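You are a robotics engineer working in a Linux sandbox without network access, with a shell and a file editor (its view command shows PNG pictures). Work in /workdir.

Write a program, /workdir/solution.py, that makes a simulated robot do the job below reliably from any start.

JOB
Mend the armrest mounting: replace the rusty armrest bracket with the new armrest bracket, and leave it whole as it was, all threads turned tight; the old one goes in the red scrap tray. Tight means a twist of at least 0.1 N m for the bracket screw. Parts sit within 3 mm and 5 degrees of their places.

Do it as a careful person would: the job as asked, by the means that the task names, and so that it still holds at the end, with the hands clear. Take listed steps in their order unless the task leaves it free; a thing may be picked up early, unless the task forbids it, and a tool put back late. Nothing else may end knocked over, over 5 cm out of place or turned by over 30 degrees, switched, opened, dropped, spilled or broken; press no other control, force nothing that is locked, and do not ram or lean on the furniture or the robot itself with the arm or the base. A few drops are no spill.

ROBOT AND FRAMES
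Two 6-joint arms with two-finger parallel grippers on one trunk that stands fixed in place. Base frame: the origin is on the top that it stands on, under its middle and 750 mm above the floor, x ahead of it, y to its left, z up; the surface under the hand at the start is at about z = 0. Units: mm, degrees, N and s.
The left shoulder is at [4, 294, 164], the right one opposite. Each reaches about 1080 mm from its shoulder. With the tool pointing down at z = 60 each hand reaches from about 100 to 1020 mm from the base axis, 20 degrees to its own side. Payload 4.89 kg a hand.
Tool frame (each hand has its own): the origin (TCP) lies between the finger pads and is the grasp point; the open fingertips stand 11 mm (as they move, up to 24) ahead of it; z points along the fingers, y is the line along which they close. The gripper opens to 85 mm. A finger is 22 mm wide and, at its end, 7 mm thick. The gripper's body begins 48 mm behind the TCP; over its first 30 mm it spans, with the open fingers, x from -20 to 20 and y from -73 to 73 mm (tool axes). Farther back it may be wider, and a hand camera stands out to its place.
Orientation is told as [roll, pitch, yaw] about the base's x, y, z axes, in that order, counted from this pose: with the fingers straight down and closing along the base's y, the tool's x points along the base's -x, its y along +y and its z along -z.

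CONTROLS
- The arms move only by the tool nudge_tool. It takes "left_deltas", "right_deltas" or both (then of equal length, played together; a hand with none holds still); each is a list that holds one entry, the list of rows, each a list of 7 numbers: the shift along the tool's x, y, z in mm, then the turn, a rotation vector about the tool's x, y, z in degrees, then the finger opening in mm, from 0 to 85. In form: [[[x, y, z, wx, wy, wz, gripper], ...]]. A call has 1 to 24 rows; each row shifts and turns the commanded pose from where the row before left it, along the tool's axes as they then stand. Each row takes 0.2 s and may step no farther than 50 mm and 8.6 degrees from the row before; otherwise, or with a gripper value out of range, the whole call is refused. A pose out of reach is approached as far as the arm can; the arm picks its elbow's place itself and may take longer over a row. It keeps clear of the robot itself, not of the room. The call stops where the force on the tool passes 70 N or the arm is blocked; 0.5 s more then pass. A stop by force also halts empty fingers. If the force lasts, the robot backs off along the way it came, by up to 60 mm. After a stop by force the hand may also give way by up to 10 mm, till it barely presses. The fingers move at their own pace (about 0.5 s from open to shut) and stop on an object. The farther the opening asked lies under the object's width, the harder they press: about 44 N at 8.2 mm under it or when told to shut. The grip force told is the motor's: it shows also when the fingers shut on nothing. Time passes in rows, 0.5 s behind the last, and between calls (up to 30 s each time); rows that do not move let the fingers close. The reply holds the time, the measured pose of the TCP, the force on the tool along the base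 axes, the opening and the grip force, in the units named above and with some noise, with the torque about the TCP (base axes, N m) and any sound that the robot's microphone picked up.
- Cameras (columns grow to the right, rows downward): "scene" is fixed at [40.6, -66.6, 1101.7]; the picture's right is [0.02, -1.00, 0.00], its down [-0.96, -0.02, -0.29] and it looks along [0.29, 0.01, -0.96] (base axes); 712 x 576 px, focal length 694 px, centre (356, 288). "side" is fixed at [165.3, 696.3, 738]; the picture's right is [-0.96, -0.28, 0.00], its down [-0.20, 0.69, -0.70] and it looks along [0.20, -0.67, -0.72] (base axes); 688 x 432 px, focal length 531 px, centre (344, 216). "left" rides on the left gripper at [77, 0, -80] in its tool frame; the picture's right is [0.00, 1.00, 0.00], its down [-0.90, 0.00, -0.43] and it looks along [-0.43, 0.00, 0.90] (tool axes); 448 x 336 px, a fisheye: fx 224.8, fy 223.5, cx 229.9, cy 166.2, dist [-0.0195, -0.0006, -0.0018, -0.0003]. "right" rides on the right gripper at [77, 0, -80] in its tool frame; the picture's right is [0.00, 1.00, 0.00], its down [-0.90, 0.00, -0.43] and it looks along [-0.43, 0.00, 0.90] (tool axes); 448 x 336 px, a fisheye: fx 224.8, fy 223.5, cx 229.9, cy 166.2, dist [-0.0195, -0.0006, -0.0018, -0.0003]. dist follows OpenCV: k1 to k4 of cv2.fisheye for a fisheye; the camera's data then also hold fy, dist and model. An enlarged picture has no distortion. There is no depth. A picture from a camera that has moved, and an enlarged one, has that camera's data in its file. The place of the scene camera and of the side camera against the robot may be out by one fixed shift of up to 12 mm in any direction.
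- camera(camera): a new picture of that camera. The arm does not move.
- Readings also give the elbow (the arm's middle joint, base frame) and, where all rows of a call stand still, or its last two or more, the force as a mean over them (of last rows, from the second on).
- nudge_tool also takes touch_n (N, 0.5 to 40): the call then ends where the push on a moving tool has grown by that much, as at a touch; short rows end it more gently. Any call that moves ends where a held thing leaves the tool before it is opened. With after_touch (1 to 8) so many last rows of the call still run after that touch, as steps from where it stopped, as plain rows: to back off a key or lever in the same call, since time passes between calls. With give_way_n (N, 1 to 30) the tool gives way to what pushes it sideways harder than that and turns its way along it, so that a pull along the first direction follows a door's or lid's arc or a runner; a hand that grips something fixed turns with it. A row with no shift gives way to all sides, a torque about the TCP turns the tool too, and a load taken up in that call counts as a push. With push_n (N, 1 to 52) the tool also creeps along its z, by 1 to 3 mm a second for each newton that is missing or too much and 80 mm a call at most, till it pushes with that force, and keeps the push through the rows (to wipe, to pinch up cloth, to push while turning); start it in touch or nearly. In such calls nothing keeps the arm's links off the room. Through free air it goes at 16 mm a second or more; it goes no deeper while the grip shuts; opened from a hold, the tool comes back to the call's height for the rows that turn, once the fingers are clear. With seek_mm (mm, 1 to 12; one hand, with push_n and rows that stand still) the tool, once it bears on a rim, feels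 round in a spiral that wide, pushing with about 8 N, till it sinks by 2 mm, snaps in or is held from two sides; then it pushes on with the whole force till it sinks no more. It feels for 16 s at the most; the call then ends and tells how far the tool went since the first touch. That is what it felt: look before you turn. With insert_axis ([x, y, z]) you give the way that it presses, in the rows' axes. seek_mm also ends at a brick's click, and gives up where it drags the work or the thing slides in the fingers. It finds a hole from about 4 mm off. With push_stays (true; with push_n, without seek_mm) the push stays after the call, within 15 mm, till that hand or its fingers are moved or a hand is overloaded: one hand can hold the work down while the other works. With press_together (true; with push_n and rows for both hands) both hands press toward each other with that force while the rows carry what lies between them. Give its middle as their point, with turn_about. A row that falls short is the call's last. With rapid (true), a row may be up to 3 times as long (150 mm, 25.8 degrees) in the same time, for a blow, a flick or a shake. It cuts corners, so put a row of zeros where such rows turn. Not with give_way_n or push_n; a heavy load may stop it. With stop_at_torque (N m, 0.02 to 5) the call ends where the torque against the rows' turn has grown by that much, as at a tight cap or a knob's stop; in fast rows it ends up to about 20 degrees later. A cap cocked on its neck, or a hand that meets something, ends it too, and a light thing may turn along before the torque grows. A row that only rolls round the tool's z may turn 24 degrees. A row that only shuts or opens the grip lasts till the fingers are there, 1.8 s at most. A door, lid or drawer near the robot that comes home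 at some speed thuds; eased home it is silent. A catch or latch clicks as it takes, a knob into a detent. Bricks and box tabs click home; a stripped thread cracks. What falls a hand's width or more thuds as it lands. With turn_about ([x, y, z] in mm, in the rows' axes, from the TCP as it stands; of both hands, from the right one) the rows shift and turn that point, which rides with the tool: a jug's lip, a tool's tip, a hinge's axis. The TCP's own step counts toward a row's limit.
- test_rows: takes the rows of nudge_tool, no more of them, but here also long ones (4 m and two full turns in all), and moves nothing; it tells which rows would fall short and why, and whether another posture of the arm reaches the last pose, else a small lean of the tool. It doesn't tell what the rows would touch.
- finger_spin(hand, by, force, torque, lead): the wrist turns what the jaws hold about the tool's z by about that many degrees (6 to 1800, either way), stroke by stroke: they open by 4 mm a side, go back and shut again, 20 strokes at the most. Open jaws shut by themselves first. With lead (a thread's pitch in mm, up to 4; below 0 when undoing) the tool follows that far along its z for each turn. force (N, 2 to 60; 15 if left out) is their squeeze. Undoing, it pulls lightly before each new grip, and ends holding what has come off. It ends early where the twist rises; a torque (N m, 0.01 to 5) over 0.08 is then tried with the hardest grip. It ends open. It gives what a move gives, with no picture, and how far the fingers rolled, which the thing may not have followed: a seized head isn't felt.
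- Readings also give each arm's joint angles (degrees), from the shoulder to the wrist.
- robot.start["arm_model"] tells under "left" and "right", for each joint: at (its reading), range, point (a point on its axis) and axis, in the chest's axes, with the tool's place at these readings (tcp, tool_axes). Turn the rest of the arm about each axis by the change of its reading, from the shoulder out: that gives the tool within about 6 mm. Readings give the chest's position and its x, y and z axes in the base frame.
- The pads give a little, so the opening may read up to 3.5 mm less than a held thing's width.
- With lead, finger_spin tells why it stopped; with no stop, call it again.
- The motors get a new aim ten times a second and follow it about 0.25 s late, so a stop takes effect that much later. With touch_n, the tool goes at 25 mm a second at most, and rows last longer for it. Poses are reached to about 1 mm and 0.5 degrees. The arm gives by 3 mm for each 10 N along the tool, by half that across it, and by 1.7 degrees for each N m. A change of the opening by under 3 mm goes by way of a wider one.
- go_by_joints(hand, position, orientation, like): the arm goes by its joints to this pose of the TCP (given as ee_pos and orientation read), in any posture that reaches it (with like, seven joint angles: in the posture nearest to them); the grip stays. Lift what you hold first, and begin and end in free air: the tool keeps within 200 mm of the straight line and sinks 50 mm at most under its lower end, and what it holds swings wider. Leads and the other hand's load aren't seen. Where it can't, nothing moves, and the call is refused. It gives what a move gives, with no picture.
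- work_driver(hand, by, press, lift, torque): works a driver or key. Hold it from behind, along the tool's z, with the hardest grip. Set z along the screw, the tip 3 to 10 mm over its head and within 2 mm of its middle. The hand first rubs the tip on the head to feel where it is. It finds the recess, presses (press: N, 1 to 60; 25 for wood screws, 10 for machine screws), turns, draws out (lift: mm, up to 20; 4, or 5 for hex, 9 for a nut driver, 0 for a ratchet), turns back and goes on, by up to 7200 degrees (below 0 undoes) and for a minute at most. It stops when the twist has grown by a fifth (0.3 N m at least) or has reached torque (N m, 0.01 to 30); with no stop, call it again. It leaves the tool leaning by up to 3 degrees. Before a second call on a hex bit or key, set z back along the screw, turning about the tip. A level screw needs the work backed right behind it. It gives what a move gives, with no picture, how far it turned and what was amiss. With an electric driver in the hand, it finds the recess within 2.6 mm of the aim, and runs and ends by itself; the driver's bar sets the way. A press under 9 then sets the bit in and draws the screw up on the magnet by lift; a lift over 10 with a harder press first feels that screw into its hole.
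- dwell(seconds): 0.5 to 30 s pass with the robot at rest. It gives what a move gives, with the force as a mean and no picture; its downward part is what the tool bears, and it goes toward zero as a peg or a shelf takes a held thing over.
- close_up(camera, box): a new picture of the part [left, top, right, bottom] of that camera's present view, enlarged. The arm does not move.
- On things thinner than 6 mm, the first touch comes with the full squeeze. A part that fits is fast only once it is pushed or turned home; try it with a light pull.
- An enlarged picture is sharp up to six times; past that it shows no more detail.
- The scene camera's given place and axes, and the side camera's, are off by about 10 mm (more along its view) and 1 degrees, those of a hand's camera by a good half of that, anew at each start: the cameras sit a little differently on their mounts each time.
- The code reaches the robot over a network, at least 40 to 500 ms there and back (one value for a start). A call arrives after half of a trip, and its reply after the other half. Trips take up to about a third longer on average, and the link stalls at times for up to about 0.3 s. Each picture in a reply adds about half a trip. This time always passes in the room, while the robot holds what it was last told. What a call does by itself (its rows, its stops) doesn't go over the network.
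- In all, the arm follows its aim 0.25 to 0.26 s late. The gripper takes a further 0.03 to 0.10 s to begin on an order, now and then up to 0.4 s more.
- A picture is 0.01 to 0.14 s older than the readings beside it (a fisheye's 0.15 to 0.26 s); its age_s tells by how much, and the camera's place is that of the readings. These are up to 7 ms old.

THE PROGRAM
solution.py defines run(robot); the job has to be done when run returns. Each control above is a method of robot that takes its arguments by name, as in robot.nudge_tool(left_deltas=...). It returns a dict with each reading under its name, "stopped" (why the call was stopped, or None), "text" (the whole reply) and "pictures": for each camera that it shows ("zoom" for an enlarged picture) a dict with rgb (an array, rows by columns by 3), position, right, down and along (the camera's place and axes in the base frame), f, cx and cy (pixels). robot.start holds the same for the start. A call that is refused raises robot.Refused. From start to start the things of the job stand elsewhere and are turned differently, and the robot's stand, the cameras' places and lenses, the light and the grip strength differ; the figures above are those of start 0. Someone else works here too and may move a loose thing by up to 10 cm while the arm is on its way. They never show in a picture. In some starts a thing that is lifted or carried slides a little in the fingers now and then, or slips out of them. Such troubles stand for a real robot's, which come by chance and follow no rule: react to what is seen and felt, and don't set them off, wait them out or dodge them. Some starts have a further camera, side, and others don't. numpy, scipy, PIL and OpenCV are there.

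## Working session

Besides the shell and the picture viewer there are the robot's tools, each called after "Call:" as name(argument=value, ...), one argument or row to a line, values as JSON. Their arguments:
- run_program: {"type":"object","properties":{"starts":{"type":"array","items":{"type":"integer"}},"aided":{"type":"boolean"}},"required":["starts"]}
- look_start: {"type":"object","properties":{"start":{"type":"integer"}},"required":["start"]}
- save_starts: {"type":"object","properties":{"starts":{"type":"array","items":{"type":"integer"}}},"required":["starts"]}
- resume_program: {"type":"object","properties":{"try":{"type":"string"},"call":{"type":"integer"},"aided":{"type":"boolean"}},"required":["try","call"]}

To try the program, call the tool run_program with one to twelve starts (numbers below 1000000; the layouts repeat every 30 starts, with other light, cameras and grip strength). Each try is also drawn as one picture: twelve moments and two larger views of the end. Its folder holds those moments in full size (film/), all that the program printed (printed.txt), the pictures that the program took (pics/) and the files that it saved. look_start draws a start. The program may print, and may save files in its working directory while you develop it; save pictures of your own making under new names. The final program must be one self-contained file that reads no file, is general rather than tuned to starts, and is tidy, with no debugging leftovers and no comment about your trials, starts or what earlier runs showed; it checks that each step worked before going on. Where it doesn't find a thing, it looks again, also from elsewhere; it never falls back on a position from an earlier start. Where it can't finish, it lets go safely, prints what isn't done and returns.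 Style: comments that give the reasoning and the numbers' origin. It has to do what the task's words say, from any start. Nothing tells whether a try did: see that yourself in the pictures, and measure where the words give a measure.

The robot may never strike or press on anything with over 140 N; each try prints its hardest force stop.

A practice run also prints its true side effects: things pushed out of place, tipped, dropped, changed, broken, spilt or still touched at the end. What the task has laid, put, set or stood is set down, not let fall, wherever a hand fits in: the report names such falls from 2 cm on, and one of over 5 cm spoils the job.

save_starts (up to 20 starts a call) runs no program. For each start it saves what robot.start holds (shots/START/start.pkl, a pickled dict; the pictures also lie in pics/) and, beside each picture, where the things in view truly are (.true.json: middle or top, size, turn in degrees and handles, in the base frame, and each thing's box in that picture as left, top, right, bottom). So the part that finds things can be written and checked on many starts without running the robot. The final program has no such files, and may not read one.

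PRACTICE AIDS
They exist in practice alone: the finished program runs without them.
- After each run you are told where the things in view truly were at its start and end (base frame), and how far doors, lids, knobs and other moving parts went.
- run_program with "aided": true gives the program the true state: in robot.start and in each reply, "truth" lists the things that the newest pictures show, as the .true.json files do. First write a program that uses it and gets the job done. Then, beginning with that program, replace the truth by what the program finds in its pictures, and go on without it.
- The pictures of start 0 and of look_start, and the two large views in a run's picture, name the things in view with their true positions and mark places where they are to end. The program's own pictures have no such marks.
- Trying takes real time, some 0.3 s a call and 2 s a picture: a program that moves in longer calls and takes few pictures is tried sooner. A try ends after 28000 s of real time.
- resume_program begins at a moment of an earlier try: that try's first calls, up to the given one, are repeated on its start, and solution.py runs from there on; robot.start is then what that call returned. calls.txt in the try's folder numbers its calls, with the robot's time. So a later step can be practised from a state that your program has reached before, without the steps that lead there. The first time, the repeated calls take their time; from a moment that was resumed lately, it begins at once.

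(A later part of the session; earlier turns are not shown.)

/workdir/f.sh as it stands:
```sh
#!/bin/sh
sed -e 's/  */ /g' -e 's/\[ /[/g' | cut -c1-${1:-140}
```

Call:
run_program(
  starts=[222,231,218,225,300,301,302,303,304,305,306,307],
  aided=true,
)

```text
start 222: the program ran to its end; ended at 776 s after 546 calls; force stops 0; side effects: none; picture: runs/057_start222/film.png
truly, at the start (base frame, mm): armrest bracket middle [246.0, 204.0, 37.0], turned -74.0 degrees; armrest bracket middle [405.0, -330.0, 79.0], turned 90.0 degrees; screw cover middle [405.0, 5.0, 84.0], turned -90.0 degrees; screw cover middle [405.0, -305.0, 84.0], turned -90.0 degrees; rusty armrest bracket middle [405.0, 30.0, 79.0], turned -90.0 degrees; scrap top [327.0, 393.0, 4.0], turned -90.0 degrees; seat leaflet middle [595.0, 306.0, 133.0], turned -90.0 degrees; typist seat middle [405.0, -150.0, 43.0], turned -90.0 degrees; screw block middle [465.0, 190.0, 6.0], turned -90.0 degrees; red scrap tray middle [327.0, 393.0, 13.0], turned -90.0 degrees; bracket rest middle [246.0, 204.0, 14.0], turned -74.0 degrees; cross screwdriver middle [325.0, 536.0, 101.0], turned 3.0 degrees; electric cross screwdriver middle [241.0, 532.0, 159.0], turned 3.0 degrees
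truly, at the end (base frame, mm): armrest bracket middle [406.0, 32.0, 79.0], turned -90.0 degrees; armrest bracket middle [405.0, -328.0, 79.0], turned 90.0 degrees; screw cover middle [405.0, 7.0, 84.0], turned -90.0 degrees; screw cover middle [405.0, -303.0, 84.0], turned -90.0 degrees; rusty armrest bracket middle [327.0, 391.0, 21.0], turned 90.0 degrees; scrap top [327.0, 393.0, 4.0], turned -90.0 degrees; typist seat middle [405.0, -148.0, 43.0], turned -90.0 degrees; screw block middle [452.0, 185.0, 6.0], turned -86.0 degrees; bracket rest middle [246.0, 204.0, 14.0], turned -74.0 degrees; seat leaflet middle [595.0, 306.0, 133.0], turned -90.0 degrees
truly, parts that move: way bar (green end pushed in: it drives in; red: o slides from -5 (shut) to 5 (open) mm: -5 at the start, -5 to 5 on the way, 5 at the end; electric cross screwdriver shaft turns from 0 (shut) to 360 (open) degrees: 0 at the start, 0 to 14851.8 on the way, 6670.8 at the end
trouble: the screw does not show in the fingers as it should   [t 225, call 152]
trouble: the screw has slipped out   [t 483, call 344]

start 231: the program ran to its end; ended at 785 s after 477 calls; force stops 0; side effects: none; picture: runs/057_start231/film.png
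truly, at the start (base frame, mm): armrest bracket middle [243.0, 194.0, 37.0], turned -129.0 degrees; armrest bracket middle [405.0, -330.0, 79.0], turned 90.0 degrees; screw cover middle [405.0, 5.0, 84.0], turned -90.0 degrees; screw cover middle [405.0, -305.0, 84.0], turned -90.0 degrees; rusty armrest bracket middle [405.0, 30.0, 79.0], turned -90.0 degrees; scrap top [339.0, 405.0, 4.0], turned -85.0 degrees; seat leaflet middle [609.0, 345.0, 133.0], turned -90.0 degrees; screw block middle [465.0, 190.0, 6.0], turned -90.0 degrees; typist seat middle [405.0, -150.0, 43.0], turned -90.0 degrees; cross screwdriver middle [407.0, 555.0, 101.0], turned -1.0 degrees; red scrap tray middle [339.0, 405.0, 13.0], turned -85.0 degrees; electric cross screwdriver middle [323.0, 557.0, 159.0], turned -1.0 degrees; way bar (green end pushed in: it drives in; red: o middle [323.0, 562.0, 108.0], slid to -5.0 (shut -5.0, open 5.0); tool block middle [366.0, 556.0, 35.0], turned -1.0 degrees
truly, at the end (base frame, mm): armrest bracket middle [404.0, 30.0, 79.0], turned -90.0 degrees; armrest bracket middle [405.0, -330.0, 79.0], turned 90.0 degrees; screw cover middle [404.0, 5.0, 84.0], turned -90.0 degrees; screw cover middle [405.0, -305.0, 84.0], turned -90.0 degrees; rusty armrest bracket middle [337.0, 403.0, 21.0], turned 95.0 degrees; scrap top [339.0, 405.0, 4.0], turned -85.0 degrees; typist seat middle [405.0, -150.0, 43.0], turned -90.0 degrees; screw block middle [465.0, 192.0, 6.0], turned -90.0 degrees; bracket rest middle [243.0, 194.0, 14.0], turned -129.0 degrees; seat leaflet middle [609.0, 345.0, 133.0], turned -90.0 degrees
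truly, parts that move: way bar (green end pushed in: it drives in; red: o slides from -5 (shut) to 5 (open) mm: -5 at the start, -5 to 5 on the way, 5 at the end; electric cross screwdriver shaft turns from 0 (shut) to 360 (open) degrees: 0 at the start, -0.6 to 15562.5 on the way, 8346.8 at the end
trouble: the rusty bracket does not come free   [t 366, call 215]

start 218: the program ran to its end; ended at 817 s after 579 calls; force stops 0; side effects: none; picture: runs/057_start218/film.png
truly, at the start (base frame, mm): armrest bracket middle [206.0, 109.0, 37.0], turned -98.0 degrees; armrest bracket middle [355.0, -380.0, 79.0], turned 90.0 degrees; screw cover middle [355.0, -45.0, 84.0], turned -90.0 degrees; screw cover middle [355.0, -355.0, 84.0], turned -90.0 degrees; rusty armrest bracket middle [355.0, -20.0, 79.0], turned -90.0 degrees; scrap top [289.0, 337.0, 4.0], turned -94.0 degrees; seat leaflet middle [561.0, 327.0, 133.0], turned -93.0 degrees; screw block middle [415.0, 140.0, 6.0], turned -90.0 degrees; cross screwdriver middle [335.0, 482.0, 101.0], turned 3.0 degrees; typist seat middle [355.0, -200.0, 43.0], turned -90.0 degrees; electric cross screwdriver middle [251.0, 478.0, 159.0], turned 3.0 degrees
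truly, at the end (base frame, mm): armrest bracket middle [354.0, -19.0, 79.0], turned -90.0 degrees; armrest bracket middle [355.0, -379.0, 79.0], turned 90.0 degrees; screw cover middle [355.0, -44.0, 84.0], turned -89.0 degrees; screw cover middle [355.0, -354.0, 84.0], turned -90.0 degrees; rusty armrest bracket middle [287.0, 335.0, 21.0], turned 86.0 degrees; scrap top [289.0, 337.0, 4.0], turned -94.0 degrees; typist seat middle [355.0, -199.0, 43.0], turned -90.0 degrees; screw block middle [415.0, 141.0, 6.0], turned -90.0 degrees; bracket rest middle [206.0, 109.0, 14.0], turned -98.0 degrees
truly, parts that move: way bar (green end pushed in: it drives in; red: o slides from -5 (shut) to 5 (open) mm: -5 at the start, -5 to 5 on the way, 5 at the end; electric cross screwdriver shaft turns from 0 (shut) to 360 (open) degrees: 0 at the start, -0.1 to 14589.8 on the way, 6278.9 at the end
trouble: the new bracket stopped 14.9 mm short of its place   [t 385, call 275]
trouble: stopped in row 1 (left hand): the held thing left the tool; the commanded pose is now the measured one   [t 452, call 328]

start 225: the program ran to its end; ended at 692 s after 492 calls; force stops 0; side effects: none; picture: runs/057_start225/film.png
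truly, at the start (base frame, mm): armrest bracket middle [185.0, 214.0, 37.0], turned -93.0 degrees; armrest bracket middle [305.0, -330.0, 79.0], turned 90.0 degrees; screw cover middle [305.0, 5.0, 84.0], turned -90.0 degrees; screw cover middle [305.0, -305.0, 84.0], turned -90.0 degrees; rusty armrest bracket middle [305.0, 30.0, 79.0], turned -90.0 degrees; scrap top [294.0, 383.0, 4.0], turned -88.0 degrees; seat leaflet middle [530.0, 314.0, 133.0], turned -90.0 degrees; typist seat middle [305.0, -150.0, 43.0], turned -90.0 degrees; screw block middle [365.0, 190.0, 6.0], turned -90.0 degrees; cross screwdriver middle [343.0, 562.0, 101.0], turned 1.0 degrees; electric cross screwdriver middle [260.0, 562.0, 159.0], turned 1.0 degrees; red scrap tray middle [294.0, 383.0, 13.0], turned -88.0 degrees; way bar (green end pushed in: it drives in; red: o middle [259.0, 567.0, 108.0], slid to -5.0 (shut -5.0, open 5.0)
truly, at the end (base frame, mm): armrest bracket middle [304.0, 31.0, 79.0], turned -90.0 degrees; armrest bracket middle [305.0, -329.0, 79.0], turned 90.0 degrees; screw cover middle [304.0, 6.0, 84.0], turned -90.0 degrees; screw cover middle [305.0, -304.0, 84.0], turned -90.0 degrees; rusty armrest bracket middle [295.0, 382.0, 21.0], turned 92.0 degrees; scrap top [294.0, 383.0, 4.0], turned -88.0 degrees; typist seat middle [305.0, -149.0, 43.0], turned -90.0 degrees; screw block middle [365.0, 193.0, 6.0], turned -90.0 degrees; bracket rest middle [185.0, 214.0, 14.0], turned -93.0 degrees; seat leaflet middle [530.0, 314.0, 133.0], turned -90.0 degrees
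truly, parts that move: way bar (green end pushed in: it drives in; red: o slides from -5 (shut) to 5 (open) mm: -5 at the start, -5 to 5 on the way, 5 at the end; electric cross screwdriver shaft turns from 0 (shut) to 360 (open) degrees: 0 at the start, 0 to 14704.2 on the way, 6657.7 at the end
trouble: the screw is not felt to be tight   [t 583, call 412]

start 300: the program ran to its end; ended at 777 s after 467 calls; force stops 0; side effects: none; picture: runs/057_start300/film.png
truly, at the start (base frame, mm): armrest bracket middle [304.0, 89.0, 37.0], turned -105.0 degrees; armrest bracket middle [405.0, -430.0, 79.0], turned 90.0 degrees; screw cover middle [405.0, -95.0, 84.0], turned -90.0 degrees; screw cover middle [405.0, -405.0, 84.0], turned -90.0 degrees; rusty armrest bracket middle [405.0, -70.0, 79.0], turned -90.0 degrees; scrap top [243.0, 255.0, 4.0], turned -90.0 degrees; seat leaflet middle [628.0, 211.0, 133.0], turned -91.0 degrees; typist seat middle [405.0, -250.0, 43.0], turned -90.0 degrees; screw block middle [465.0, 90.0, 6.0], turned -90.0 degrees; bracket rest middle [304.0, 89.0, 14.0], turned -105.0 degrees; cross screwdriver middle [344.0, 450.0, 101.0], turned 15.0 degrees; electric cross screwdriver middle [263.0, 428.0, 159.0], turned 15.0 degrees
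truly, at the end (base frame, mm): armrest bracket middle [404.0, -70.0, 79.0], turned -90.0 degrees; armrest bracket middle [405.0, -430.0, 79.0], turned 90.0 degrees; screw cover middle [405.0, -95.0, 84.0], turned -90.0 degrees; screw cover middle [405.0, -405.0, 84.0], turned -90.0 degrees; rusty armrest bracket middle [243.0, 255.0, 21.0], turned 90.0 degrees; scrap top [243.0, 255.0, 4.0], turned -90.0 degrees; typist seat middle [405.0, -250.0, 43.0], turned -90.0 degrees; screw block middle [465.0, 90.0, 6.0], turned -90.0 degrees; bracket rest middle [304.0, 89.0, 14.0], turned -105.0 degrees; seat leaflet middle [628.0, 211.0, 133.0], turned -91.0 degrees
truly, parts that move: way bar (green end pushed in: it drives in; red: o slides from -5 (shut) to 5 (open) mm: -5 at the start, -5 to 5 on the way, 5 at the end; electric cross screwdriver shaft turns from 0 (shut) to 360 (open) degrees: 0 at the start, 0 to 15712.3 on the way, 7822.9 at the end

start 301: the program ran to its end; ended at 826 s after 458 calls; force stops 0; side effects: none; picture: runs/057_start301/film.png
truly, at the start (base frame, mm): armrest bracket middle [264.0, 203.0, 37.0], turned -116.0 degrees; armrest bracket middle [405.0, -330.0, 79.0], turned 90.0 degrees; screw cover middle [405.0, 5.0, 84.0], turned -90.0 degrees; screw cover middle [405.0, -305.0, 84.0], turned -90.0 degrees; rusty armrest bracket middle [405.0, 30.0, 79.0], turned -90.0 degrees; scrap top [333.0, 404.0, 4.0], turned -90.0 degrees; seat leaflet middle [601.0, 339.0, 133.0], turned -92.0 degrees; typist seat middle [405.0, -150.0, 43.0], turned -90.0 degrees; screw block middle [465.0, 190.0, 6.0], turned -90.0 degrees; cross screwdriver middle [423.0, 536.0, 101.0], turned -1.0 degrees; electric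 cross screwdriver middle [339.0, 538.0, 159.0], turned -1.0 degrees; bracket rest middle [264.0, 203.0, 14.0], turned -116.0 degrees; red scrap tray middle [333.0, 404.0, 13.0], turned -90.0 degrees; way bar (green end pushed in: it drives in; red: o middle [339.0, 543.0, 108.0], slid to -5.0 (shut -5.0, open 5.0)
truly, at the end (base frame, mm): armrest bracket middle [405.0, 29.0, 79.0], turned -90.0 degrees; armrest bracket middle [405.0, -331.0, 79.0], turned 90.0 degrees; screw cover middle [405.0, 4.0, 84.0], turned -90.0 degrees; screw cover middle [405.0, -306.0, 84.0], turned -90.0 degrees; rusty armrest bracket middle [323.0, 402.0, 21.0], turned 89.0 degrees; scrap top [333.0, 404.0, 4.0], turned -90.0 degrees; typist seat middle [405.0, -151.0, 43.0], turned -90.0 degrees; screw block middle [465.0, 189.0, 6.0], turned -90.0 degrees; bracket rest middle [264.0, 203.0, 14.0], turned -116.0 degrees; seat leaflet middle [601.0, 339.0, 133.0], turned -92.0 degrees
truly, parts that move: way bar (green end pushed in: it drives in; red: o slides from -5 (shut) to 5 (open) mm: -5 at the start, -5 to 5 on the way, 5 at the end; electric cross screwdriver shaft turns from 0 (shut) to 360 (open) degrees: 0 at the start, 0 to 16007.6 on the way, 8001.1 at the end

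start 302: the program ran to its end; ended at 726 s after 450 calls; force stops 0; side effects: none; picture: runs/057_start302/film.png
truly, at the start (base frame, mm): armrest bracket middle [219.0, 197.0, 37.0], turned -54.0 degrees; armrest bracket middle [405.0, -330.0, 79.0], turned 90.0 degrees; screw cover middle [405.0, 5.0, 84.0], turned -90.0 degrees; screw cover middle [405.0, -305.0, 84.0], turned -90.0 degrees; rusty armrest bracket middle [405.0, 30.0, 79.0], turned -90.0 degrees; scrap top [353.0, 395.0, 4.0], turned -92.0 degrees; seat leaflet middle [622.0, 325.0, 133.0], turned -91.0 degrees; typist seat middle [405.0, -150.0, 43.0], turned -90.0 degrees; screw block middle [465.0, 190.0, 6.0], turned -90.0 degrees; cross screwdriver middle [361.0, 528.0, 101.0], turned -7.0 degrees; red scrap tray middle [353.0, 395.0, 13.0], turned -92.0 degrees; electric cross screwdriver middle [277.0, 539.0, 159.0], turned -7.0 degrees
truly, at the end (base frame, mm): armrest bracket middle [403.0, 32.0, 79.0], turned -90.0 degrees; armrest bracket middle [405.0, -329.0, 79.0], turned 90.0 degrees; screw cover middle [404.0, 6.0, 84.0], turned -90.0 degrees; screw cover middle [405.0, -304.0, 84.0], turned -90.0 degrees; rusty armrest bracket middle [352.0, 394.0, 21.0], turned 88.0 degrees; scrap top [353.0, 395.0, 4.0], turned -92.0 degrees; typist seat middle [404.0, -149.0, 43.0], turned -90.0 degrees; screw block middle [465.0, 190.0, 6.0], turned -90.0 degrees; bracket rest middle [219.0, 197.0, 14.0], turned -54.0 degrees; seat leaflet middle [622.0, 325.0, 133.0], turned -91.0 degrees
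truly, parts that move: way bar (green end pushed in: it drives in; red: o slides from -5 (shut) to 5 (open) mm: -5 at the start, -5 to 5 on the way, 5 at the end; electric cross screwdriver shaft turns from 0 (shut) to 360 (open) degrees: 0 at the start, 0 to 17061.1 on the way, 9802.9 at the end

start 303: the program ran to its end; ended at 835 s after 460 calls; force stops 0; side effects: none; picture: runs/057_start303/film.png
truly, at the start (base frame, mm): armrest bracket middle [239.0, 84.0, 37.0], turned -63.0 degrees; armrest bracket middle [355.0, -430.0, 79.0], turned 90.0 degrees; screw cover middle [355.0, -95.0, 84.0], turned -90.0 degrees; screw cover middle [355.0, -405.0, 84.0], turned -90.0 degrees; rusty armrest bracket middle [355.0, -70.0, 79.0], turned -90.0 degrees; scrap top [248.0, 299.0, 4.0], turned -94.0 degrees; seat leaflet middle [563.0, 253.0, 133.0], turned -85.0 degrees; screw block middle [415.0, 90.0, 6.0], turned -90.0 degrees; typist seat middle [355.0, -250.0, 43.0], turned -90.0 degrees; cross screwdriver middle [364.0, 447.0, 101.0], turned 1.0 degrees; electric cross screwdriver middle [280.0, 446.0, 159.0], turned 1.0 degrees; bracket rest middle [239.0, 84.0, 14.0], turned -63.0 degrees
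truly, at the end (base frame, mm): armrest bracket middle [354.0, -68.0, 79.0], turned -90.0 degrees; armrest bracket middle [355.0, -428.0, 79.0], turned 90.0 degrees; screw cover middle [355.0, -93.0, 84.0], turned -90.0 degrees; screw cover middle [355.0, -403.0, 84.0], turned -90.0 degrees; rusty armrest bracket middle [249.0, 298.0, 21.0], turned 86.0 degrees; scrap top [248.0, 299.0, 4.0], turned -94.0 degrees; typist seat middle [355.0, -248.0, 43.0], turned -90.0 degrees; screw block middle [415.0, 91.0, 6.0], turned -90.0 degrees; bracket rest middle [239.0, 84.0, 14.0], turned -63.0 degrees; seat leaflet middle [563.0, 253.0, 133.0], turned -85.0 degrees
truly, parts that move: way bar (green end pushed in: it drives in; red: o slides from -5 (shut) to 5 (open) mm: -5 at the start, -5 to 5 on the way, 5 at the end; electric cross screwdriver shaft turns from 0 (shut) to 360 (open) degrees: 0 at the start, 0 to 15937.4 on the way, 7600.4 at the end

start 304: the program ran to its end; ended at 707 s after 476 calls; force stops 0; side effects: none; picture: runs/057_start304/film.png
truly, at the start (base frame, mm): armrest bracket middle [323.0, 178.0, 37.0], turned -82.0 degrees; armrest bracket middle [405.0, -330.0, 79.0], turned 90.0 degrees; screw cover middle [405.0, 5.0, 84.0], turned -90.0 degrees; screw cover middle [405.0, -305.0, 84.0], turned -90.0 degrees; rusty armrest bracket middle [405.0, 30.0, 79.0], turned -90.0 degrees; scrap top [349.0, 358.0, 4.0], turned -85.0 degrees; seat leaflet middle [606.0, 354.0, 133.0], turned -89.0 degrees; typist seat middle [405.0, -150.0, 43.0], turned -90.0 degrees; screw block middle [465.0, 190.0, 6.0], turned -90.0 degrees; cross screwdriver middle [422.0, 529.0, 101.0], turned -11.0 degrees; electric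 cross screwdriver middle [340.0, 546.0, 159.0], turned -11.0 degrees; red scrap tray middle [349.0, 358.0, 13.0], turned -85.0 degrees; bracket rest middle [323.0, 178.0, 14.0], turned -82.0 degrees; way bar (green end pushed in: it drives in; red: o middle [341.0, 550.0, 108.0], slid to -5.0 (shut -5.0, open 5.0); tool block middle [382.0, 537.0, 35.0], turned -11.0 degrees; electric cross screwdriver shaft middle [340.0, 545.0, 55.0], turned to 0.0 degrees (shut 0.0, open 360.0)
truly, at the end (base frame, mm): armrest bracket middle [405.0, 30.0, 79.0], turned -90.0 degrees; armrest bracket middle [405.0, -330.0, 79.0], turned 90.0 degrees; screw cover middle [404.0, 5.0, 84.0], turned -90.0 degrees; screw cover middle [405.0, -305.0, 84.0], turned -90.0 degrees; rusty armrest bracket middle [349.0, 357.0, 21.0], turned 95.0 degrees; scrap top [349.0, 358.0, 4.0], turned -85.0 degrees; typist seat middle [405.0, -150.0, 43.0], turned -90.0 degrees; screw block middle [465.0, 190.0, 6.0], turned -90.0 degrees; bracket rest middle [323.0, 178.0, 14.0], turned -82.0 degrees; seat leaflet middle [606.0, 354.0, 133.0], turned -89.0 degrees
truly, parts that move: way bar (green end pushed in: it drives in; red: o slides from -5 (shut) to 5 (open) mm: -5 at the start, -5 to 5 on the way, 5 at the end; electric cross screwdriver shaft turns from 0 (shut) to 360 (open) degrees: 0 at the start, 0 to 14740.7 on the way, 5927.8 at the end
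trouble: the screw is not felt to be tight   [t 568, call 378]

start 305: the program ran to its end; ended at 710 s after 456 calls; force stops 0; side effects: none; picture: runs/057_start305/film.png
truly, at the start (base frame, mm): armrest bracket middle [238.0, 49.0, 37.0], turned -89.0 degrees; armrest bracket middle [405.0, -430.0, 79.0], turned 90.0 degrees; screw cover middle [405.0, -95.0, 84.0], turned -90.0 degrees; screw cover middle [405.0, -405.0, 84.0], turned -90.0 degrees; rusty armrest bracket middle [405.0, -70.0, 79.0], turned -90.0 degrees; scrap top [359.0, 265.0, 4.0], turned -77.0 degrees; seat leaflet middle [620.0, 207.0, 133.0], turned -88.0 degrees; screw block middle [465.0, 90.0, 6.0], turned -90.0 degrees; typist seat middle [405.0, -250.0, 43.0], turned -90.0 degrees; red scrap tray middle [359.0, 265.0, 13.0], turned -77.0 degrees; bracket rest middle [238.0, 49.0, 14.0], turned -89.0 degrees
truly, at the end (base frame, mm): armrest bracket middle [405.0, -69.0, 79.0], turned -90.0 degrees; armrest bracket middle [406.0, -428.0, 79.0], turned 90.0 degrees; screw cover middle [405.0, -93.0, 84.0], turned -90.0 degrees; screw cover middle [406.0, -403.0, 84.0], turned -90.0 degrees; rusty armrest bracket middle [357.0, 264.0, 21.0], turned 104.0 degrees; scrap top [359.0, 265.0, 4.0], turned -77.0 degrees; typist seat middle [405.0, -248.0, 43.0], turned -90.0 degrees; screw block middle [465.0, 90.0, 6.0], turned -90.0 degrees; bracket rest middle [238.0, 49.0, 14.0], turned -89.0 degrees; seat leaflet middle [620.0, 207.0, 133.0], turned -88.0 degrees
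truly, parts that move: way bar (green end pushed in: it drives in; red: o slides from -5 (shut) to 5 (open) mm: -5 at the start, -5 to 5 on the way, 5 at the end; electric cross screwdriver shaft turns from 0 (shut) to 360 (open) degrees: 0 at the start, 0 to 15125.1 on the way, 6817.5 at the end

start 306: the program ran to its end; ended at 822 s after 559 calls; force stops 0; side effects: none; picture: runs/057_start306/film.png
truly, at the start (base frame, mm): armrest bracket middle [231.0, 154.0, 37.0], turned -103.0 degrees; armrest bracket middle [405.0, -380.0, 79.0], turned 90.0 degrees; screw cover middle [405.0, -45.0, 84.0], turned -90.0 degrees; screw cover middle [405.0, -355.0, 84.0], turned -90.0 degrees; rusty armrest bracket middle [405.0, -20.0, 79.0], turned -90.0 degrees; scrap top [329.0, 334.0, 4.0], turned -96.0 degrees; seat leaflet middle [619.0, 329.0, 133.0], turned -91.0 degrees; screw block middle [465.0, 140.0, 6.0], turned -90.0 degrees; typist seat middle [405.0, -200.0, 43.0], turned -90.0 degrees; red scrap tray middle [329.0, 334.0, 13.0], turned -96.0 degrees; cross screwdriver middle [322.0, 487.0, 101.0], turned -1.0 degrees
truly, at the end (base frame, mm): armrest bracket middle [404.0, -21.0, 79.0], turned -90.0 degrees; armrest bracket middle [405.0, -380.0, 79.0], turned 90.0 degrees; screw cover middle [404.0, -45.0, 84.0], turned -90.0 degrees; screw cover middle [405.0, -355.0, 84.0], turned -90.0 degrees; rusty armrest bracket middle [329.0, 333.0, 21.0], turned 85.0 degrees; scrap top [329.0, 334.0, 4.0], turned -96.0 degrees; typist seat middle [405.0, -200.0, 43.0], turned -90.0 degrees; screw block middle [466.0, 139.0, 6.0], turned -90.0 degrees; bracket rest middle [231.0, 154.0, 14.0], turned -103.0 degrees
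truly, parts that move: way bar (green end pushed in: it drives in; red: o slides from -5 (shut) to 5 (open) mm: -5 at the start, -5 to 5 on the way, 5 at the end; electric cross screwdriver shaft turns from 0 (shut) to 360 (open) degrees: 0.3 at the start, 0.3 to 16873.6 on the way, 9490 at the end
trouble: stopped in row 8 (left hand): the held thing left the tool; the commanded pose is now the measured one   [t 361, call 245]
trouble: stopped in row 3 (left hand): the held thing left the tool; the commanded pose is now the measured one   [t 427, call 293]

start 307: the program ran to its end; ended at 696 s after 460 calls; force stops 0; side effects: none; picture: runs/057_start307/film.png
truly, at the start (base frame, mm): armrest bracket middle [271.0, 208.0, 37.0], turned -105.0 degrees; armrest bracket middle [405.0, -330.0, 79.0], turned 90.0 degrees; screw cover middle [405.0, 5.0, 84.0], turned -90.0 degrees; screw cover middle [405.0, -305.0, 84.0], turned -90.0 degrees; rusty armrest bracket middle [405.0, 30.0, 79.0], turned -90.0 degrees; scrap top [345.0, 410.0, 4.0], turned -90.0 degrees; seat leaflet middle [602.0, 339.0, 133.0], turned -89.0 degrees; screw block middle [465.0, 190.0, 6.0], turned -90.0 degrees; cross screwdriver middle [427.0, 553.0, 101.0], turned 3.0 degrees; electric cross screwdriver middle [343.0, 551.0, 159.0], turned 3.0 degrees; red scrap tray middle [345.0, 410.0, 13.0], turned -90.0 degrees; way bar (green end pushed in: it drives in; red: o middle [343.0, 555.0, 108.0], slid to -5.0 (shut -5.0, open 5.0); typist seat middle [405.0, -150.0, 43.0], turned -90.0 degrees; bracket rest middle [271.0, 208.0, 14.0], turned -105.0 degrees; electric cross screwdriver shaft middle [343.0, 550.0, 55.0], turned to 0.0 degrees (shut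 0.0, open 360.0); tool block middle [386.0, 551.0, 35.0], turned 3.0 degrees
truly, at the end (base frame, mm): armrest bracket middle [404.0, 30.0, 79.0], turned -90.0 degrees; armrest bracket middle [405.0, -330.0, 79.0], turned 90.0 degrees; screw cover middle [404.0, 5.0, 84.0], turned -90.0 degrees; screw cover middle [405.0, -305.0, 84.0], turned -90.0 degrees; rusty armrest bracket middle [345.0, 408.0, 21.0], turned 90.0 degrees; scrap top [345.0, 410.0, 4.0], turned -90.0 degrees; typist seat middle [405.0, -150.0, 43.0], turned -90.0 degrees; screw block middle [465.0, 190.0, 6.0], turned -90.0 degrees; bracket rest middle [271.0, 208.0, 14.0], turned -105.0 degrees; seat leaflet middle [602.0, 339.0, 133.0], turned -89.0 degrees
truly, parts that move: way bar (green end pushed in: it drives in; red: o slides from -5 (shut) to 5 (open) mm: -5 at the start, -5 to 5 on the way, 5 at the end; electric cross screwdriver shaft turns from 0 (shut) to 360 (open) degrees: 0 at the start, 0 to 14764.6 on the way, 7529.8 at the end
```

```bash
cd /workdir; show(){ echo "=== $1"; grep -B$2 -A$3 "^trouble" runs/057_start$1/dev.txt | ./f.sh 150; }; show 231 4 8; show 218 11 10; show 225 3 5; show 304 2 5
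```

```text
=== 231
done: screw 3 taken out [t 339, call 200]
 p047 RUSTY OK [405.4 6.2 75.1] 0.6 [0.94, 0.94] [1.0, 1.0] err [0.2 1.2 0.1] tilt 0/0
 grip t 356.2 [404.5, 66.2, 101.4] [0.2, 0.2, -179.1] F [-1.4, -0.3, 2.7] T [0.01, -0.06, -0.05] gap 26.1 
 release: off [-0. -0. 0. -0. 0. -0.]
trouble: the rusty bracket does not come free [t 366, call 215]
 p048 RUSTY OK [405.6 6. 75.2] 0.7 [0.94, 0.94] [1.0, 1.0] err [0.3 1. 0.1] tilt 0/0
 grip t 378.7 [405.8, 66.2, 102.3] [0.2, 0.5, -179.4] F [0.5, -0.1, 0.6] T [0.12, -0.11, 0.07] gap 26.0 
 p049 TRAY OK [336.1 404.6 25. ] 4.7 [0.92, 0.92] [0.8] err [-2.9 -0.4 -0.5] tilt 0/0
 p050 RUSTY OK [411. 470.5 259. ] -175.2 [0.95, 0.95] [1.0, 1.0] err [0. 1.6 0.1] tilt 1/1
 p051 RUSTY OK [332.9 430.1 58.5] -175.1 [0.96, 0.96] [1.0, 1.0] err [-0.9 1.2 0.5] tilt 0/0
 touch t 408.4 [338.7, 367.7, 48.3] [0.4, 0.6, 4.8] F [0.1, 0.3, -2.0] T [-0.18, -0.03, 0.01] gap 26.0 
 release: off [-0.2 -0.5 0.3 -0.1 -0.1 0.2]
 p052 TRAY OK [338.7 405.3 25. ] 4.7 [1.0, 1.0] [0.6] err [-0.3 0.3 -0.5] tilt 0/0
=== 218
 p053 NEW OK [203.2 84.8 33. ] -7.9 [0.84, 0.85] [1.0, 1.0] err [0.7 0.5 0. ] tilt 0/0
 grip t 346.1 [211.8, 144.6, 60.1] [-0.1, 0.0, -8.2] F [0.3, -0.7, -0.2] T [0.11, 0.04, 0.06] gap 26.2 
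 p054 BARE OK [355.3 -44.3 75. ] -0.0 [0.92, 0.92] [1.0, 1.0] err [0.2 0.7 0. ] tilt 0/0
 p055 NEW OK [354. -45.7 100.9] -0.3 [0.87, 0.88] [1.0, 1.0] err [0.1 0.3 0.8] tilt 0/0
 touch t 363.2 [356.9, 16.6, 110.8] [-0.3, 0.4, -0.2] F [-0.4, -2.0, -4.0] T [0.15, 0.02, 0.01] gap 26.2 
 touch t 366.3 [357.5, 16.4, 112.0] [-0.3, 0.6, -0.5] F [-3.0, -1.8, -4.8] T [0.17, 0.14, -0.12] gap 26.2 
 touch t 371.3 [354.6, 16.3, 108.9] [0.0, -0.2, 0.5] F [4.0, -0.7, -5.7] T [0.19, -0.14, 0.25] gap 26.2 
 touch t 374.2 [355.2, 16.9, 110.4] [-0.6, 0.2, -0.1] F [0.0, -3.9, -5.4] T [0.1, -0.05, 0.05] gap 26.2 
 touch t 377.9 [356.1, 15.7, 109.4] [-0.2, 0.2, 0.0] F [-0.4, 0.7, -4.6] T [0.2, 0.03, -0.01] gap 26.2 
 touch t 380.7 [357.4, 16.2, 113.1] [-0.1, 0.4, -0.7] F [-4.5, 1.9, -4.9] T [0.2, 0.08, -0.19] gap 26.2 
 touch t 383.9 [355.8, 15.8, 116.7] [-0.1, 0.0, -0.2] F [2.1, -0.8, -4.0] T [0.16, -0.03, 0.07] gap 26.2 
trouble: the new bracket stopped 14.9 mm short of its place [t 385, call 275]
 p056 BARE OK [355.5 -44.1 75. ] -0.1 [0.92, 0.92] [1.0, 1.0] err [0.2 0.9 0. ] tilt 0/0
 p057 NEW OK [353.6 -42.3 102.6] -0.3 [0.88, 0.89] [1.0, 1.0] err [0.7 0.7 -0. ] tilt 1/1
 touch t 401.8 [355.3, 17.3, 102.2] [-1.0, -0.2, 0.2] F [-0.4, -0.1, -2.7] T [0.19, -0.03, 0.0] gap 26.2 
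 release: off [-0.1 0.6 0.4 -0.4 -0.3 0.3]
 p058 NEW OK [355.3 -43.8 75.5] 0.1 [0.92, 0.92] [1.0, 1.0] err [0.3 0.3 0.3] tilt 0/1
done: the new bracket on the pins [t 406, call 292]
 p059 BLOCK OK [416.5 140.9 12. ] -91.1 [0.78, 0.82] [1.0] err [1.5 -0.1 -0. ] tilt 0/0
 p060 SCREW OK [414.8 107.1 19.4] 0.1 [0.45, 0.91] [1.0] err [1.1 0.1 -0.1] tilt 0/2
 grip t 416.9 [415.0, 106.1, 39.1] [0.0, 0.0, -0.4] F [0.7, 0.4, 1.4] T [-0.01, 0.0, 0.0] gap 10.3 
 p061 NEW OK [355.2 -43.5 75. ] 0.2 [0.88, 0.88] [1.0, 1.0] err [0.2 0.5 0. ] tilt 0/0
 p062 SCREW OK [420.6 -42.5 101.1] 0.2 [0.57, 0.73] [1.0] err [1.1 -0.3 0.7] tilt 0/7
 touch t 429.9 [419.5, -43.5, 110.2] [0.2, 0.0, -0.4] F [0.0, -0.7, -0.5] T [-0.02, 0.01, -0.03] gap 10.3 
 touch t 433.5 [423.2, -44.1, 105.8] [0.1, 0.0, -0.4] F [-0.8, -1.8, -0.3] T [-0.05, 0.04, -0.01] gap 10.3 
 release: off [2.8 -0.8 0.7 0.1 -0. 0. ]
 p063 SCREW OK [421.7 -43.7 85.4] -0.1 [0.85, 0.9] [1.0] err [1.2 0.2 -0.1] tilt 0/4
done: screw 3 put in [t 436, call 316]
 p064 BLOCK OK [416.1 140.8 12. ] -90.6 [0.86, 0.9] [1.0] err [1.1 -0.2 -0. ] tilt 0/0
 p065 SCREW OK [414.9 142.7 19.5] -0.0 [0.44, 0.82] [1.0] err [0.2 0.7 -0. ] tilt 0/2
 grip t 447.0 [416.4, 141.0, 38.1] [-0.3, -0.2, 0.0] F [0.3, 0.4, 0.0] T [-0.04, 0.02, 0.0] gap 10.6 
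 STOP t 452.1 [415.3, 140.4, 60.5] [-0.3, -0.2, 0.0] F [-0.4, 0.3, -0.3] T [-0.02, -0.01, 0.01] gap 5.1 e commanded pose is now the measured one
trouble: stopped in row 1 (left hand): the held thing left the tool; the commanded pose is now the measured one [t 452, call 328]
 -- recover t 454.9 call 330
 p070 BRASS OK [433.7 134. 17.8] tilt 75 to 130 err [1. 0.6 -0.1] tilt 74
 grip t 490.1 [427.6, 141.0, 38.0] [0.4, -0.2, -50.2] F [0.5, 0.2, 0.9] T [0.01, 0.0, 0.01] gap 10.8 
 -- lay_out t 493.4 call 356
 touch t 501.8 [375.6, -240.7, 96.0] [0.0, -0.1, -150.4] F [-0.2, -0.7, -0.7] T [0.01, -0.02, 0.02] gap 10.8 
 -- recover t 504.3 call 361
 p075 BRASS OK [368.6 -244.4 76.1] tilt 75 to 30 err [0.9 0.2 0.2] tilt 74
 grip t 540.1 [366.6, -247.6, 95.7] [0.0, 0.1, 30.0] F [-1.0, -1.1, 1.7] T [-0.01, 0.01, -0.01] gap 10.1 
 -- stand_up t 543.6 call 388
 p076 NEW OK [355.5 -43.3 75. ] 0.3 [0.93, 0.93] [1.0, 1.0] err [0.4 0.7 0. ] tilt 0/0
=== 225
 p081 DRIVER OK [303.3 5.2 317.6] 0.4 [0.95, 0.95] [1.0] err [-0.2 0.3 -0.4] tilt None/0
 touch t 558.5 [303.2, 5.5, 284.0] [0.1, -0.5, 0.5] F [0.0, 0.6, -3.8] T [0.01, 0.02, -0.02] gap 42.1 
 in: 284.0/0 284.0/2 283.8/5 283.1/5 282.5/8 281.7/4 281.3/1 280.7/3 280.2/4 279.4/4 279.0/4 278.1/4 278.0/3 277.4/9 276.4/-1 276.7/12 276.6/8 T [-0.1
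trouble: the screw is not felt to be tight [t 583, call 412]
 p082 NEW OK [303.6 5.6 75. ] 0.2 [0.91, 0.91] [1.0, 1.0] err [-0.6 -0.4 0. ] tilt 0/0
 p083 DRIVER OK [303.6 4.9 316.9] 1.2 [0.95, 0.95] [1.0] err [-0.9 0. -0. ] tilt None/1
 touch t 596.5 [303.2, 6.2, 276.7] [-0.4, -1.3, -0.6] F [0.4, 0.3, -2.3] T [0.0, 0.01, -0.04] gap 42.1 
 in: 276.5/-3 276.5/0 276.2/1 275.6/4 T [-0.03, 0.23, 0.46] True
done: screw 2 driven tight [t 603, call 427]
=== 304
 touch t 537.6 [339.2, 4.1, 284.2] [0.9, 0.4, 0.0] F [-0.5, 0.2, -2.1] T [0.27, -0.04, 0.02] gap 41.6 
 in: 284.1/-0 284.1/-0 284.0/3 283.7/4 283.3/3 282.7/5 281.8/6 280.9/4 280.5/3 279.6/6 278.7/4 277.4/4 277.8/8 276.6/7 276.8/14 275.9/9 275.3/2 274.1/
trouble: the screw is not felt to be tight [t 568, call 378]
 p078 NEW OK [404.7 5.6 75. ] 0.3 [0.9, 0.9] [1.0, 1.0] err [-0.4 0.6 0. ] tilt 0/0
 p079 DRIVER OK [338.9 4.5 323.7] 1.1 [0.77, 0.96] [1.0] err [-0. 0.6 0.7] tilt None/1
 touch t 581.8 [338.6, 4.6, 273.0] [0.2, 0.1, -0.7] F [0.1, 1.0, -1.9] T [0.05, 0.02, 0.03] gap 41.6 
 in: 273.0/-3 272.9/-2 272.9/3 271.8/5 T [0.02, 0.05, 0.38] True
done: screw 1 driven tight [t 589, call 393]
```

```bash
cd /workdir; show(){ echo "=== $1"; grep -B$2 -A$3 "^trouble" runs/057_start$1/dev.txt | ./f.sh 150; }; show 222 5 22; show 306 3 9
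```

```text
=== 222
 p033 RUSTY OK [405.4 6.2 75. ] -0.1 [0.83, 0.83] [1.0, 1.0] err [0.4 1.2 0. ] tilt 0/0
 p034 SCREW OK [339.7 6.3 85.4] 0.1 [0.83, 0.9] [1.0] err [1.3 1.4 -0.1] tilt 0/4
 grip t 214.9 [340.0, 5.4, 105.3] [0.3, -0.1, 0.1] F [-0.8, -4.3, 0.5] T [-0.09, 0.06, -0.06] gap 10.2 
 p035 BLOCK OK [465.1 190.8 12. ] -90.0 [0.99, 0.99] [1.0] err [0.1 0.8 -0. ] tilt 0/0
 p036 SCREW OK [463.2 226.2 37.5] 2.8 [0.51, 0.72] [1.0] err [1.9 2.6 0.7] tilt 1/24
trouble: the screw does not show in the fingers as it should [t 225, call 152]
 p037 BLOCK OK [464.4 191.6 12. ] -90.1 [0.98, 0.98] [1.0] err [-0.6 1.6 -0. ] tilt 0/0
 p038 SCREW OK [463.8 228.5 39.8] 1.1 [0.43, 0.72] [1.0] err [2.3 1.8 0.9] tilt 0/22
 touch t 240.1 [472.3, 227.0, 44.9] [-10.4, 19.6, -0.9] F [0.0, 0.7, 0.9] T [0.0, -0.01, -0.03] gap 10.2 
 touch t 243.4 [473.7, 227.9, 44.7] [-10.4, 19.6, -0.9] F [0.1, -0.4, 0.1] T [0.01, 0.03, -0.01] gap 10.2 
 touch t 246.6 [470.3, 228.5, 44.8] [-10.4, 19.6, -0.9] F [0.7, 0.4, 0.2] T [0.02, -0.02, 0.0] gap 10.2 
 touch t 249.8 [471.8, 229.8, 44.8] [-10.4, 19.6, -0.9] F [-0.5, 0.2, 0.8] T [-0.01, 0.02, 0.01] gap 10.2 
 touch t 253.0 [471.4, 226.5, 44.8] [-10.4, 19.6, -0.9] F [0.3, 0.5, 1.0] T [0.01, -0.01, 0.0] gap 10.2 
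 touch t 257.7 [475.2, 228.9, 39.8] [-10.3, 19.1, -0.8] F [-1.0, 0.8, 1.0] T [0.02, -0.05, 0.01] gap 10.2 
 release: off [3.6 0.6 1.8 -0. -0.7 0.2]
 p039 SCREW OK [467.6 226.4 18.8] 1.0 [0.41, 0.86] [1.0] err [1.1 1.6 -0.2] tilt 24/20
done: screw 1 taken out [t 260, call 181]
 p040 RUSTY OK [404.9 6.5 75. ] -0.4 [0.9, 0.9] [1.0, 1.0] err [0. 1.5 0. ] tilt 0/0
 p041 SCREW OK [405. 6.4 85.5] 0.0 [0.93, 0.93] [1.0] err [0.4 1.5 0. ] tilt 0/3
 grip t 271.6 [404.8, 5.7, 104.6] [-0.3, 0.2, 0.1] F [0.5, -2.9, 0.2] T [-0.03, -0.02, 0.03] gap 10.4 
 p042 BLOCK OK [464.1 191.7 12. ] -89.0 [0.88, 0.89] [1.0] err [0.1 0.7 -0. ] tilt 0/0
 p043 SCREW OK [465.1 194.8 38.2] -0.0 [0.45, 0.88] [1.0] err [0.4 0.8 -0.3] tilt 0/3
 touch t 288.8 [463.7, 192.0, 38.1] [-0.6, 0.2, 0.1] F [0.1, 0.0, 0.8] T [0.01, 0.02, 0.01] gap 10.4 
 release: off [-0.3 0.2 -0.5 -0.3 -0. 0. ]
 p044 SCREW OK [463.9 192.7 19.4] -0.1 [0.44, 0.89] [1.0] err [0.2 0.9 -0.1] tilt 0/2
done: screw 2 taken out [t 291, call 203]
 p045 RUSTY OK [405. 6.8 75. ] -0.3 [0.93, 0.93] [1.0, 1.0] err [0.1 1.8 0. ] tilt 0/0
 p046 SCREW OK [471. 6.1 85.5] 0.0 [0.87, 0.93] [1.0] err [0.3 1.1 0. ] tilt 0/3
--
done: screw 2 put in [t 459, call 330]
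 p070 BLOCK OK [464. 191.5 12. ] -89.0 [0.97, 0.97] [1.0] err [0. 0.5 -0. ] tilt 0/0
 p071 SCREW OK [467.5 226.3 18.9] 1.1 [0.42, 0.93] [1.0] err [0.7 1.5 -0. ] tilt 24/22
 grip t 472.6 [464.2, 226.0, 40.8] [0.4, 0.4, -73.4] F [1.6, 1.1, 5.9] T [0.01, -0.12, 0.0] gap 7.9 
 p072 NEW OK [405. 8.2 75. ] 0.3 [0.94, 0.94] [1.0, 1.0] err [0.9 1.2 0. ] tilt 0/0
trouble: the screw has slipped out [t 483, call 344]
 -- recover t 485.3 call 346
 p077 BRASS OK [338.5 7.8 80.1] tilt 75 to -80 err [0.8 0.6 0.2] tilt 83
 grip t 519.9 [338.4, 10.1, 101.2] [-0.2, -0.1, -80.0] F [-2.7, -0.4, 1.7] T [0.01, 0.05, 0.0] gap 10.6 
 -- stand_up t 523.4 call 372
 p078 NEW OK [404.8 8.1 75. ] 0.3 [0.91, 0.91] [1.0, 1.0] err [0.7 1.1 0. ] tilt 0/0
 p079 SCREW OK [337.4 12. 101. ] -90.4 [0.55, 0.83] [1.0] err [0.3 0.2 0.7] tilt 17/14
 touch t 540.6 [339.7, -7.8, 97.5] [0.9, 62.8, -89.3] F [-0.1, 0.3, -0.4] T [0.01, 0.0, -0.02] gap 10.6 
 release: off [1. 1.1 0.5 0.4 -0.2 -0.2]
 p080 NEW OK [404.7 7.7 75. ] 0.3 [0.93, 0.93] [1.0, 1.0] err [0.5 0.7 0. ] tilt 0/0
 p081 SCREW OK [340.2 11.8 85.1] -1.1 [0.38, 0.83] [1.0] err [0.5 1.7 -0.1] tilt 17/16
 grip t 558.1 [338.8, 7.0, 103.7] [-0.5, 0.1, 6.2] F [0.4, -4.1, -0.3] T [-0.08, -0.01, 0.0] gap 10.9 
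 p082 NEW OK [405.6 8.2 75. ] 0.1 [0.91, 0.91] [1.0, 1.0] err [0.5 1.2 0. ] tilt 0/0
 p083 SCREW OK [342.5 9.5 102.1] -0.2 [0.54, 0.69] [1.0] err [2.6 0.3 -1.4] tilt 4/2
 touch t 571.5 [337.2, 6.3, 106.8] [1.1, 0.3, 0.2] F [-0.6, -0.2, 0.0] T [-0.03, -0.01, 0.0] gap 10.9 
 touch t 576.2 [339.7, 6.1, 101.8] [1.1, 0.3, 0.1] F [-0.6, 0.2, 0.0] T [0.0, 0.01, -0.03] gap 10.7 
 release: off [2. -0.3 -1.9 -0.2 -0.3 -0.3]
 p084 SCREW OK [339.5 7.4 85.1] 0.3 [0.81, 0.87] [1.0] err [1.1 0.4 -0.4] tilt 0/5
done: screw 1 put in [t 579, call 410]
 p085 DRIVER OK [245.4 532.7 226. ] 3.3 [0.91, 0.91] [1.0] err [0.9 2. 0. ] tilt None/1
 grip t 592.6 [245.2, 531.4, 208.4] [0.2, 1.1, 3.4] F [-0.8, -0.7, -0.6] T [-0.02, -0.02, -0.01] gap 42.1 
 p086 DRIVER OK [417.9 42. 451.4] 45.2 [0.95, 0.95] [1.0] err [0.3 1.7 0.4] tilt None/0
 > heard: click t 614.4
=== 306
 p053 NEW OK [226.2 129.6 32.9] -12.5 [0.87, 0.87] [1.0, 1.0] err [0.5 0. -0.1] tilt 0/0
 grip t 355.2 [239.2, 188.8, 59.9] [0.1, -0.3, -12.4] F [-1.4, 0.8, 2.2] T [0.09, 0.0, -0.01] gap 26.0 
 STOP t 361.3 [280.8, 149.7, 209.3] [0.3, -0.1, -10.4] F [0.3, 0.1, 0.6] T [0.03, 0.0, 0.0] gap 0.0 e commanded pose is now the measured one
trouble: stopped in row 8 (left hand): the held thing left the tool; the commanded pose is now the measured one [t 361, call 245]
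 p054 NEW NONE [269.7 89.8 33. ] -10.5 [0.26, 0.33] [0.0, 0.0] err [31.2 -83.6 7. ] tilt 12/0
 p056 NEW OK [238.2 172.3 31. ] -12.6 [0.83, 0.83] [1.0, 1.0] err [0.7 -1.1 -0.1] tilt 12/12
 p057 NEW OK [238.1 173.1 31.3] -12.5 [0.85, 0.86] [1.0, 1.0] err [0.5 -0.2 0.2] tilt 12/12
 grip t 386.9 [251.1, 235.8, 44.5] [-11.7, -0.5, -12.3] F [0.4, 0.9, 0.4] T [-0.09, 0.19, 0.05] gap 25.9 
 p058 BARE OK [405.5 -45.3 75. ] 0.3 [0.91, 0.91] [1.0, 1.0] err [1.4 -0.3 0. ] tilt 0/0
 p059 NEW OK [405.7 -43.5 98.9] 0.5 [0.75, 0.89] [1.0, 1.0] err [0.5 -0.5 -0. ] tilt 1/0
 touch t 407.1 [404.7, 15.8, 105.4] [-0.4, -0.6, 0.3] F [0.6, 0.2, -3.2] T [0.16, -0.12, -0.01] gap 25.9 
 release: off [-0. -0.4 0.1 -0.3 -0.4 0.2]
 p060 NEW OK [405.3 -45.6 75.3] 0.5 [0.92, 0.92] [1.0, 1.0] err [1.1 -0.5 -0. ] tilt 0/1
--
 p062 SCREW OK [464.6 105.2 19.6] 0.0 [0.9, 0.9] [1.0] err [0.9 0.3 0.1] tilt 0/3
 grip t 422.2 [465.3, 104.7, 37.9] [0.1, -0.1, 0.0] F [0.3, 0.2, 0.0] T [0.02, -0.02, 0.01] gap 10.6 
 STOP t 427.0 [465.4, 103.7, 82.3] [0.1, -0.2, 0.0] F [-0.8, 0.6, -0.4] T [-0.01, -0.03, 0.01] gap 4.9 e commanded pose is now the measured one
trouble: stopped in row 3 (left hand): the held thing left the tool; the commanded pose is now the measured one [t 427, call 293]
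 -- recover t 430.0 call 295
 p067 BRASS OK [468.8 95.1 15.7] tilt 75 to 110 err [1.4 -0.1 -0.2] tilt 55
 grip t 465.8 [466.6, 103.5, 36.1] [0.0, 0.0, -70.3] F [0.6, -0.4, 3.0] T [0.01, 0.04, 0.05] gap 10.8 
 -- lay_out t 469.4 call 320
 touch t 477.2 [426.4, -240.8, 98.1] [0.0, -0.2, -149.9] F [-0.2, -0.3, 0.3] T [0.0, 0.03, 0.01] gap 10.8 
 -- recover t 479.8 call 325
 p072 BRASS OK [417.2 -244.5 76. ] tilt 75 to 20 err [1. -0.1 0.1] tilt 74
 grip t 517.0 [414.3, -245.7, 95.8] [-0.4, 0.0, 20.0] F [-0.1, -0.1, 0.1] T [-0.01, -0.01, -0.05] gap 10.5 
 -- stand_up t 520.6 call 352
```

```bash
cd /workdir && cp -r src /tmp/src_057 && wc -l src/*.py && cat mk.sh && cat sub.py
```

```text
  103 src/a_geo.py
  192 src/b_shapes.py
  289 src/c_eye.py
  165 src/d_arm.py
  285 src/e_handler.py
  655 src/f_job.py
 1689 total
#!/bin/sh
cd /workdir; if [ "$1" = final ]; then cat src/[a-f]_*.py > solution.py; else cat src/[a-f]_*.py hooks.py > solution.py; fi; python3 -m pyflakes solution.py 2>/dev/null; python3 -c "import solution" && wc -l solution.py
def sub(f,a,b):
    s=open(f).read(); assert s.count(a)==1,(f,a,s.count(a)); open(f,'w').write(s.replace(a,b))
def cut(f,a,b,new):
    s=open(f).read(); i=s.index(a); j=s.index(b,i); open(f,'w').write(s[:i]+new+s[j:])
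G,S,C,A,H,J=['src/'+n+'.py' for n in ('a_geo','b_shapes','c_eye','d_arm','e_handler','f_job')]
```

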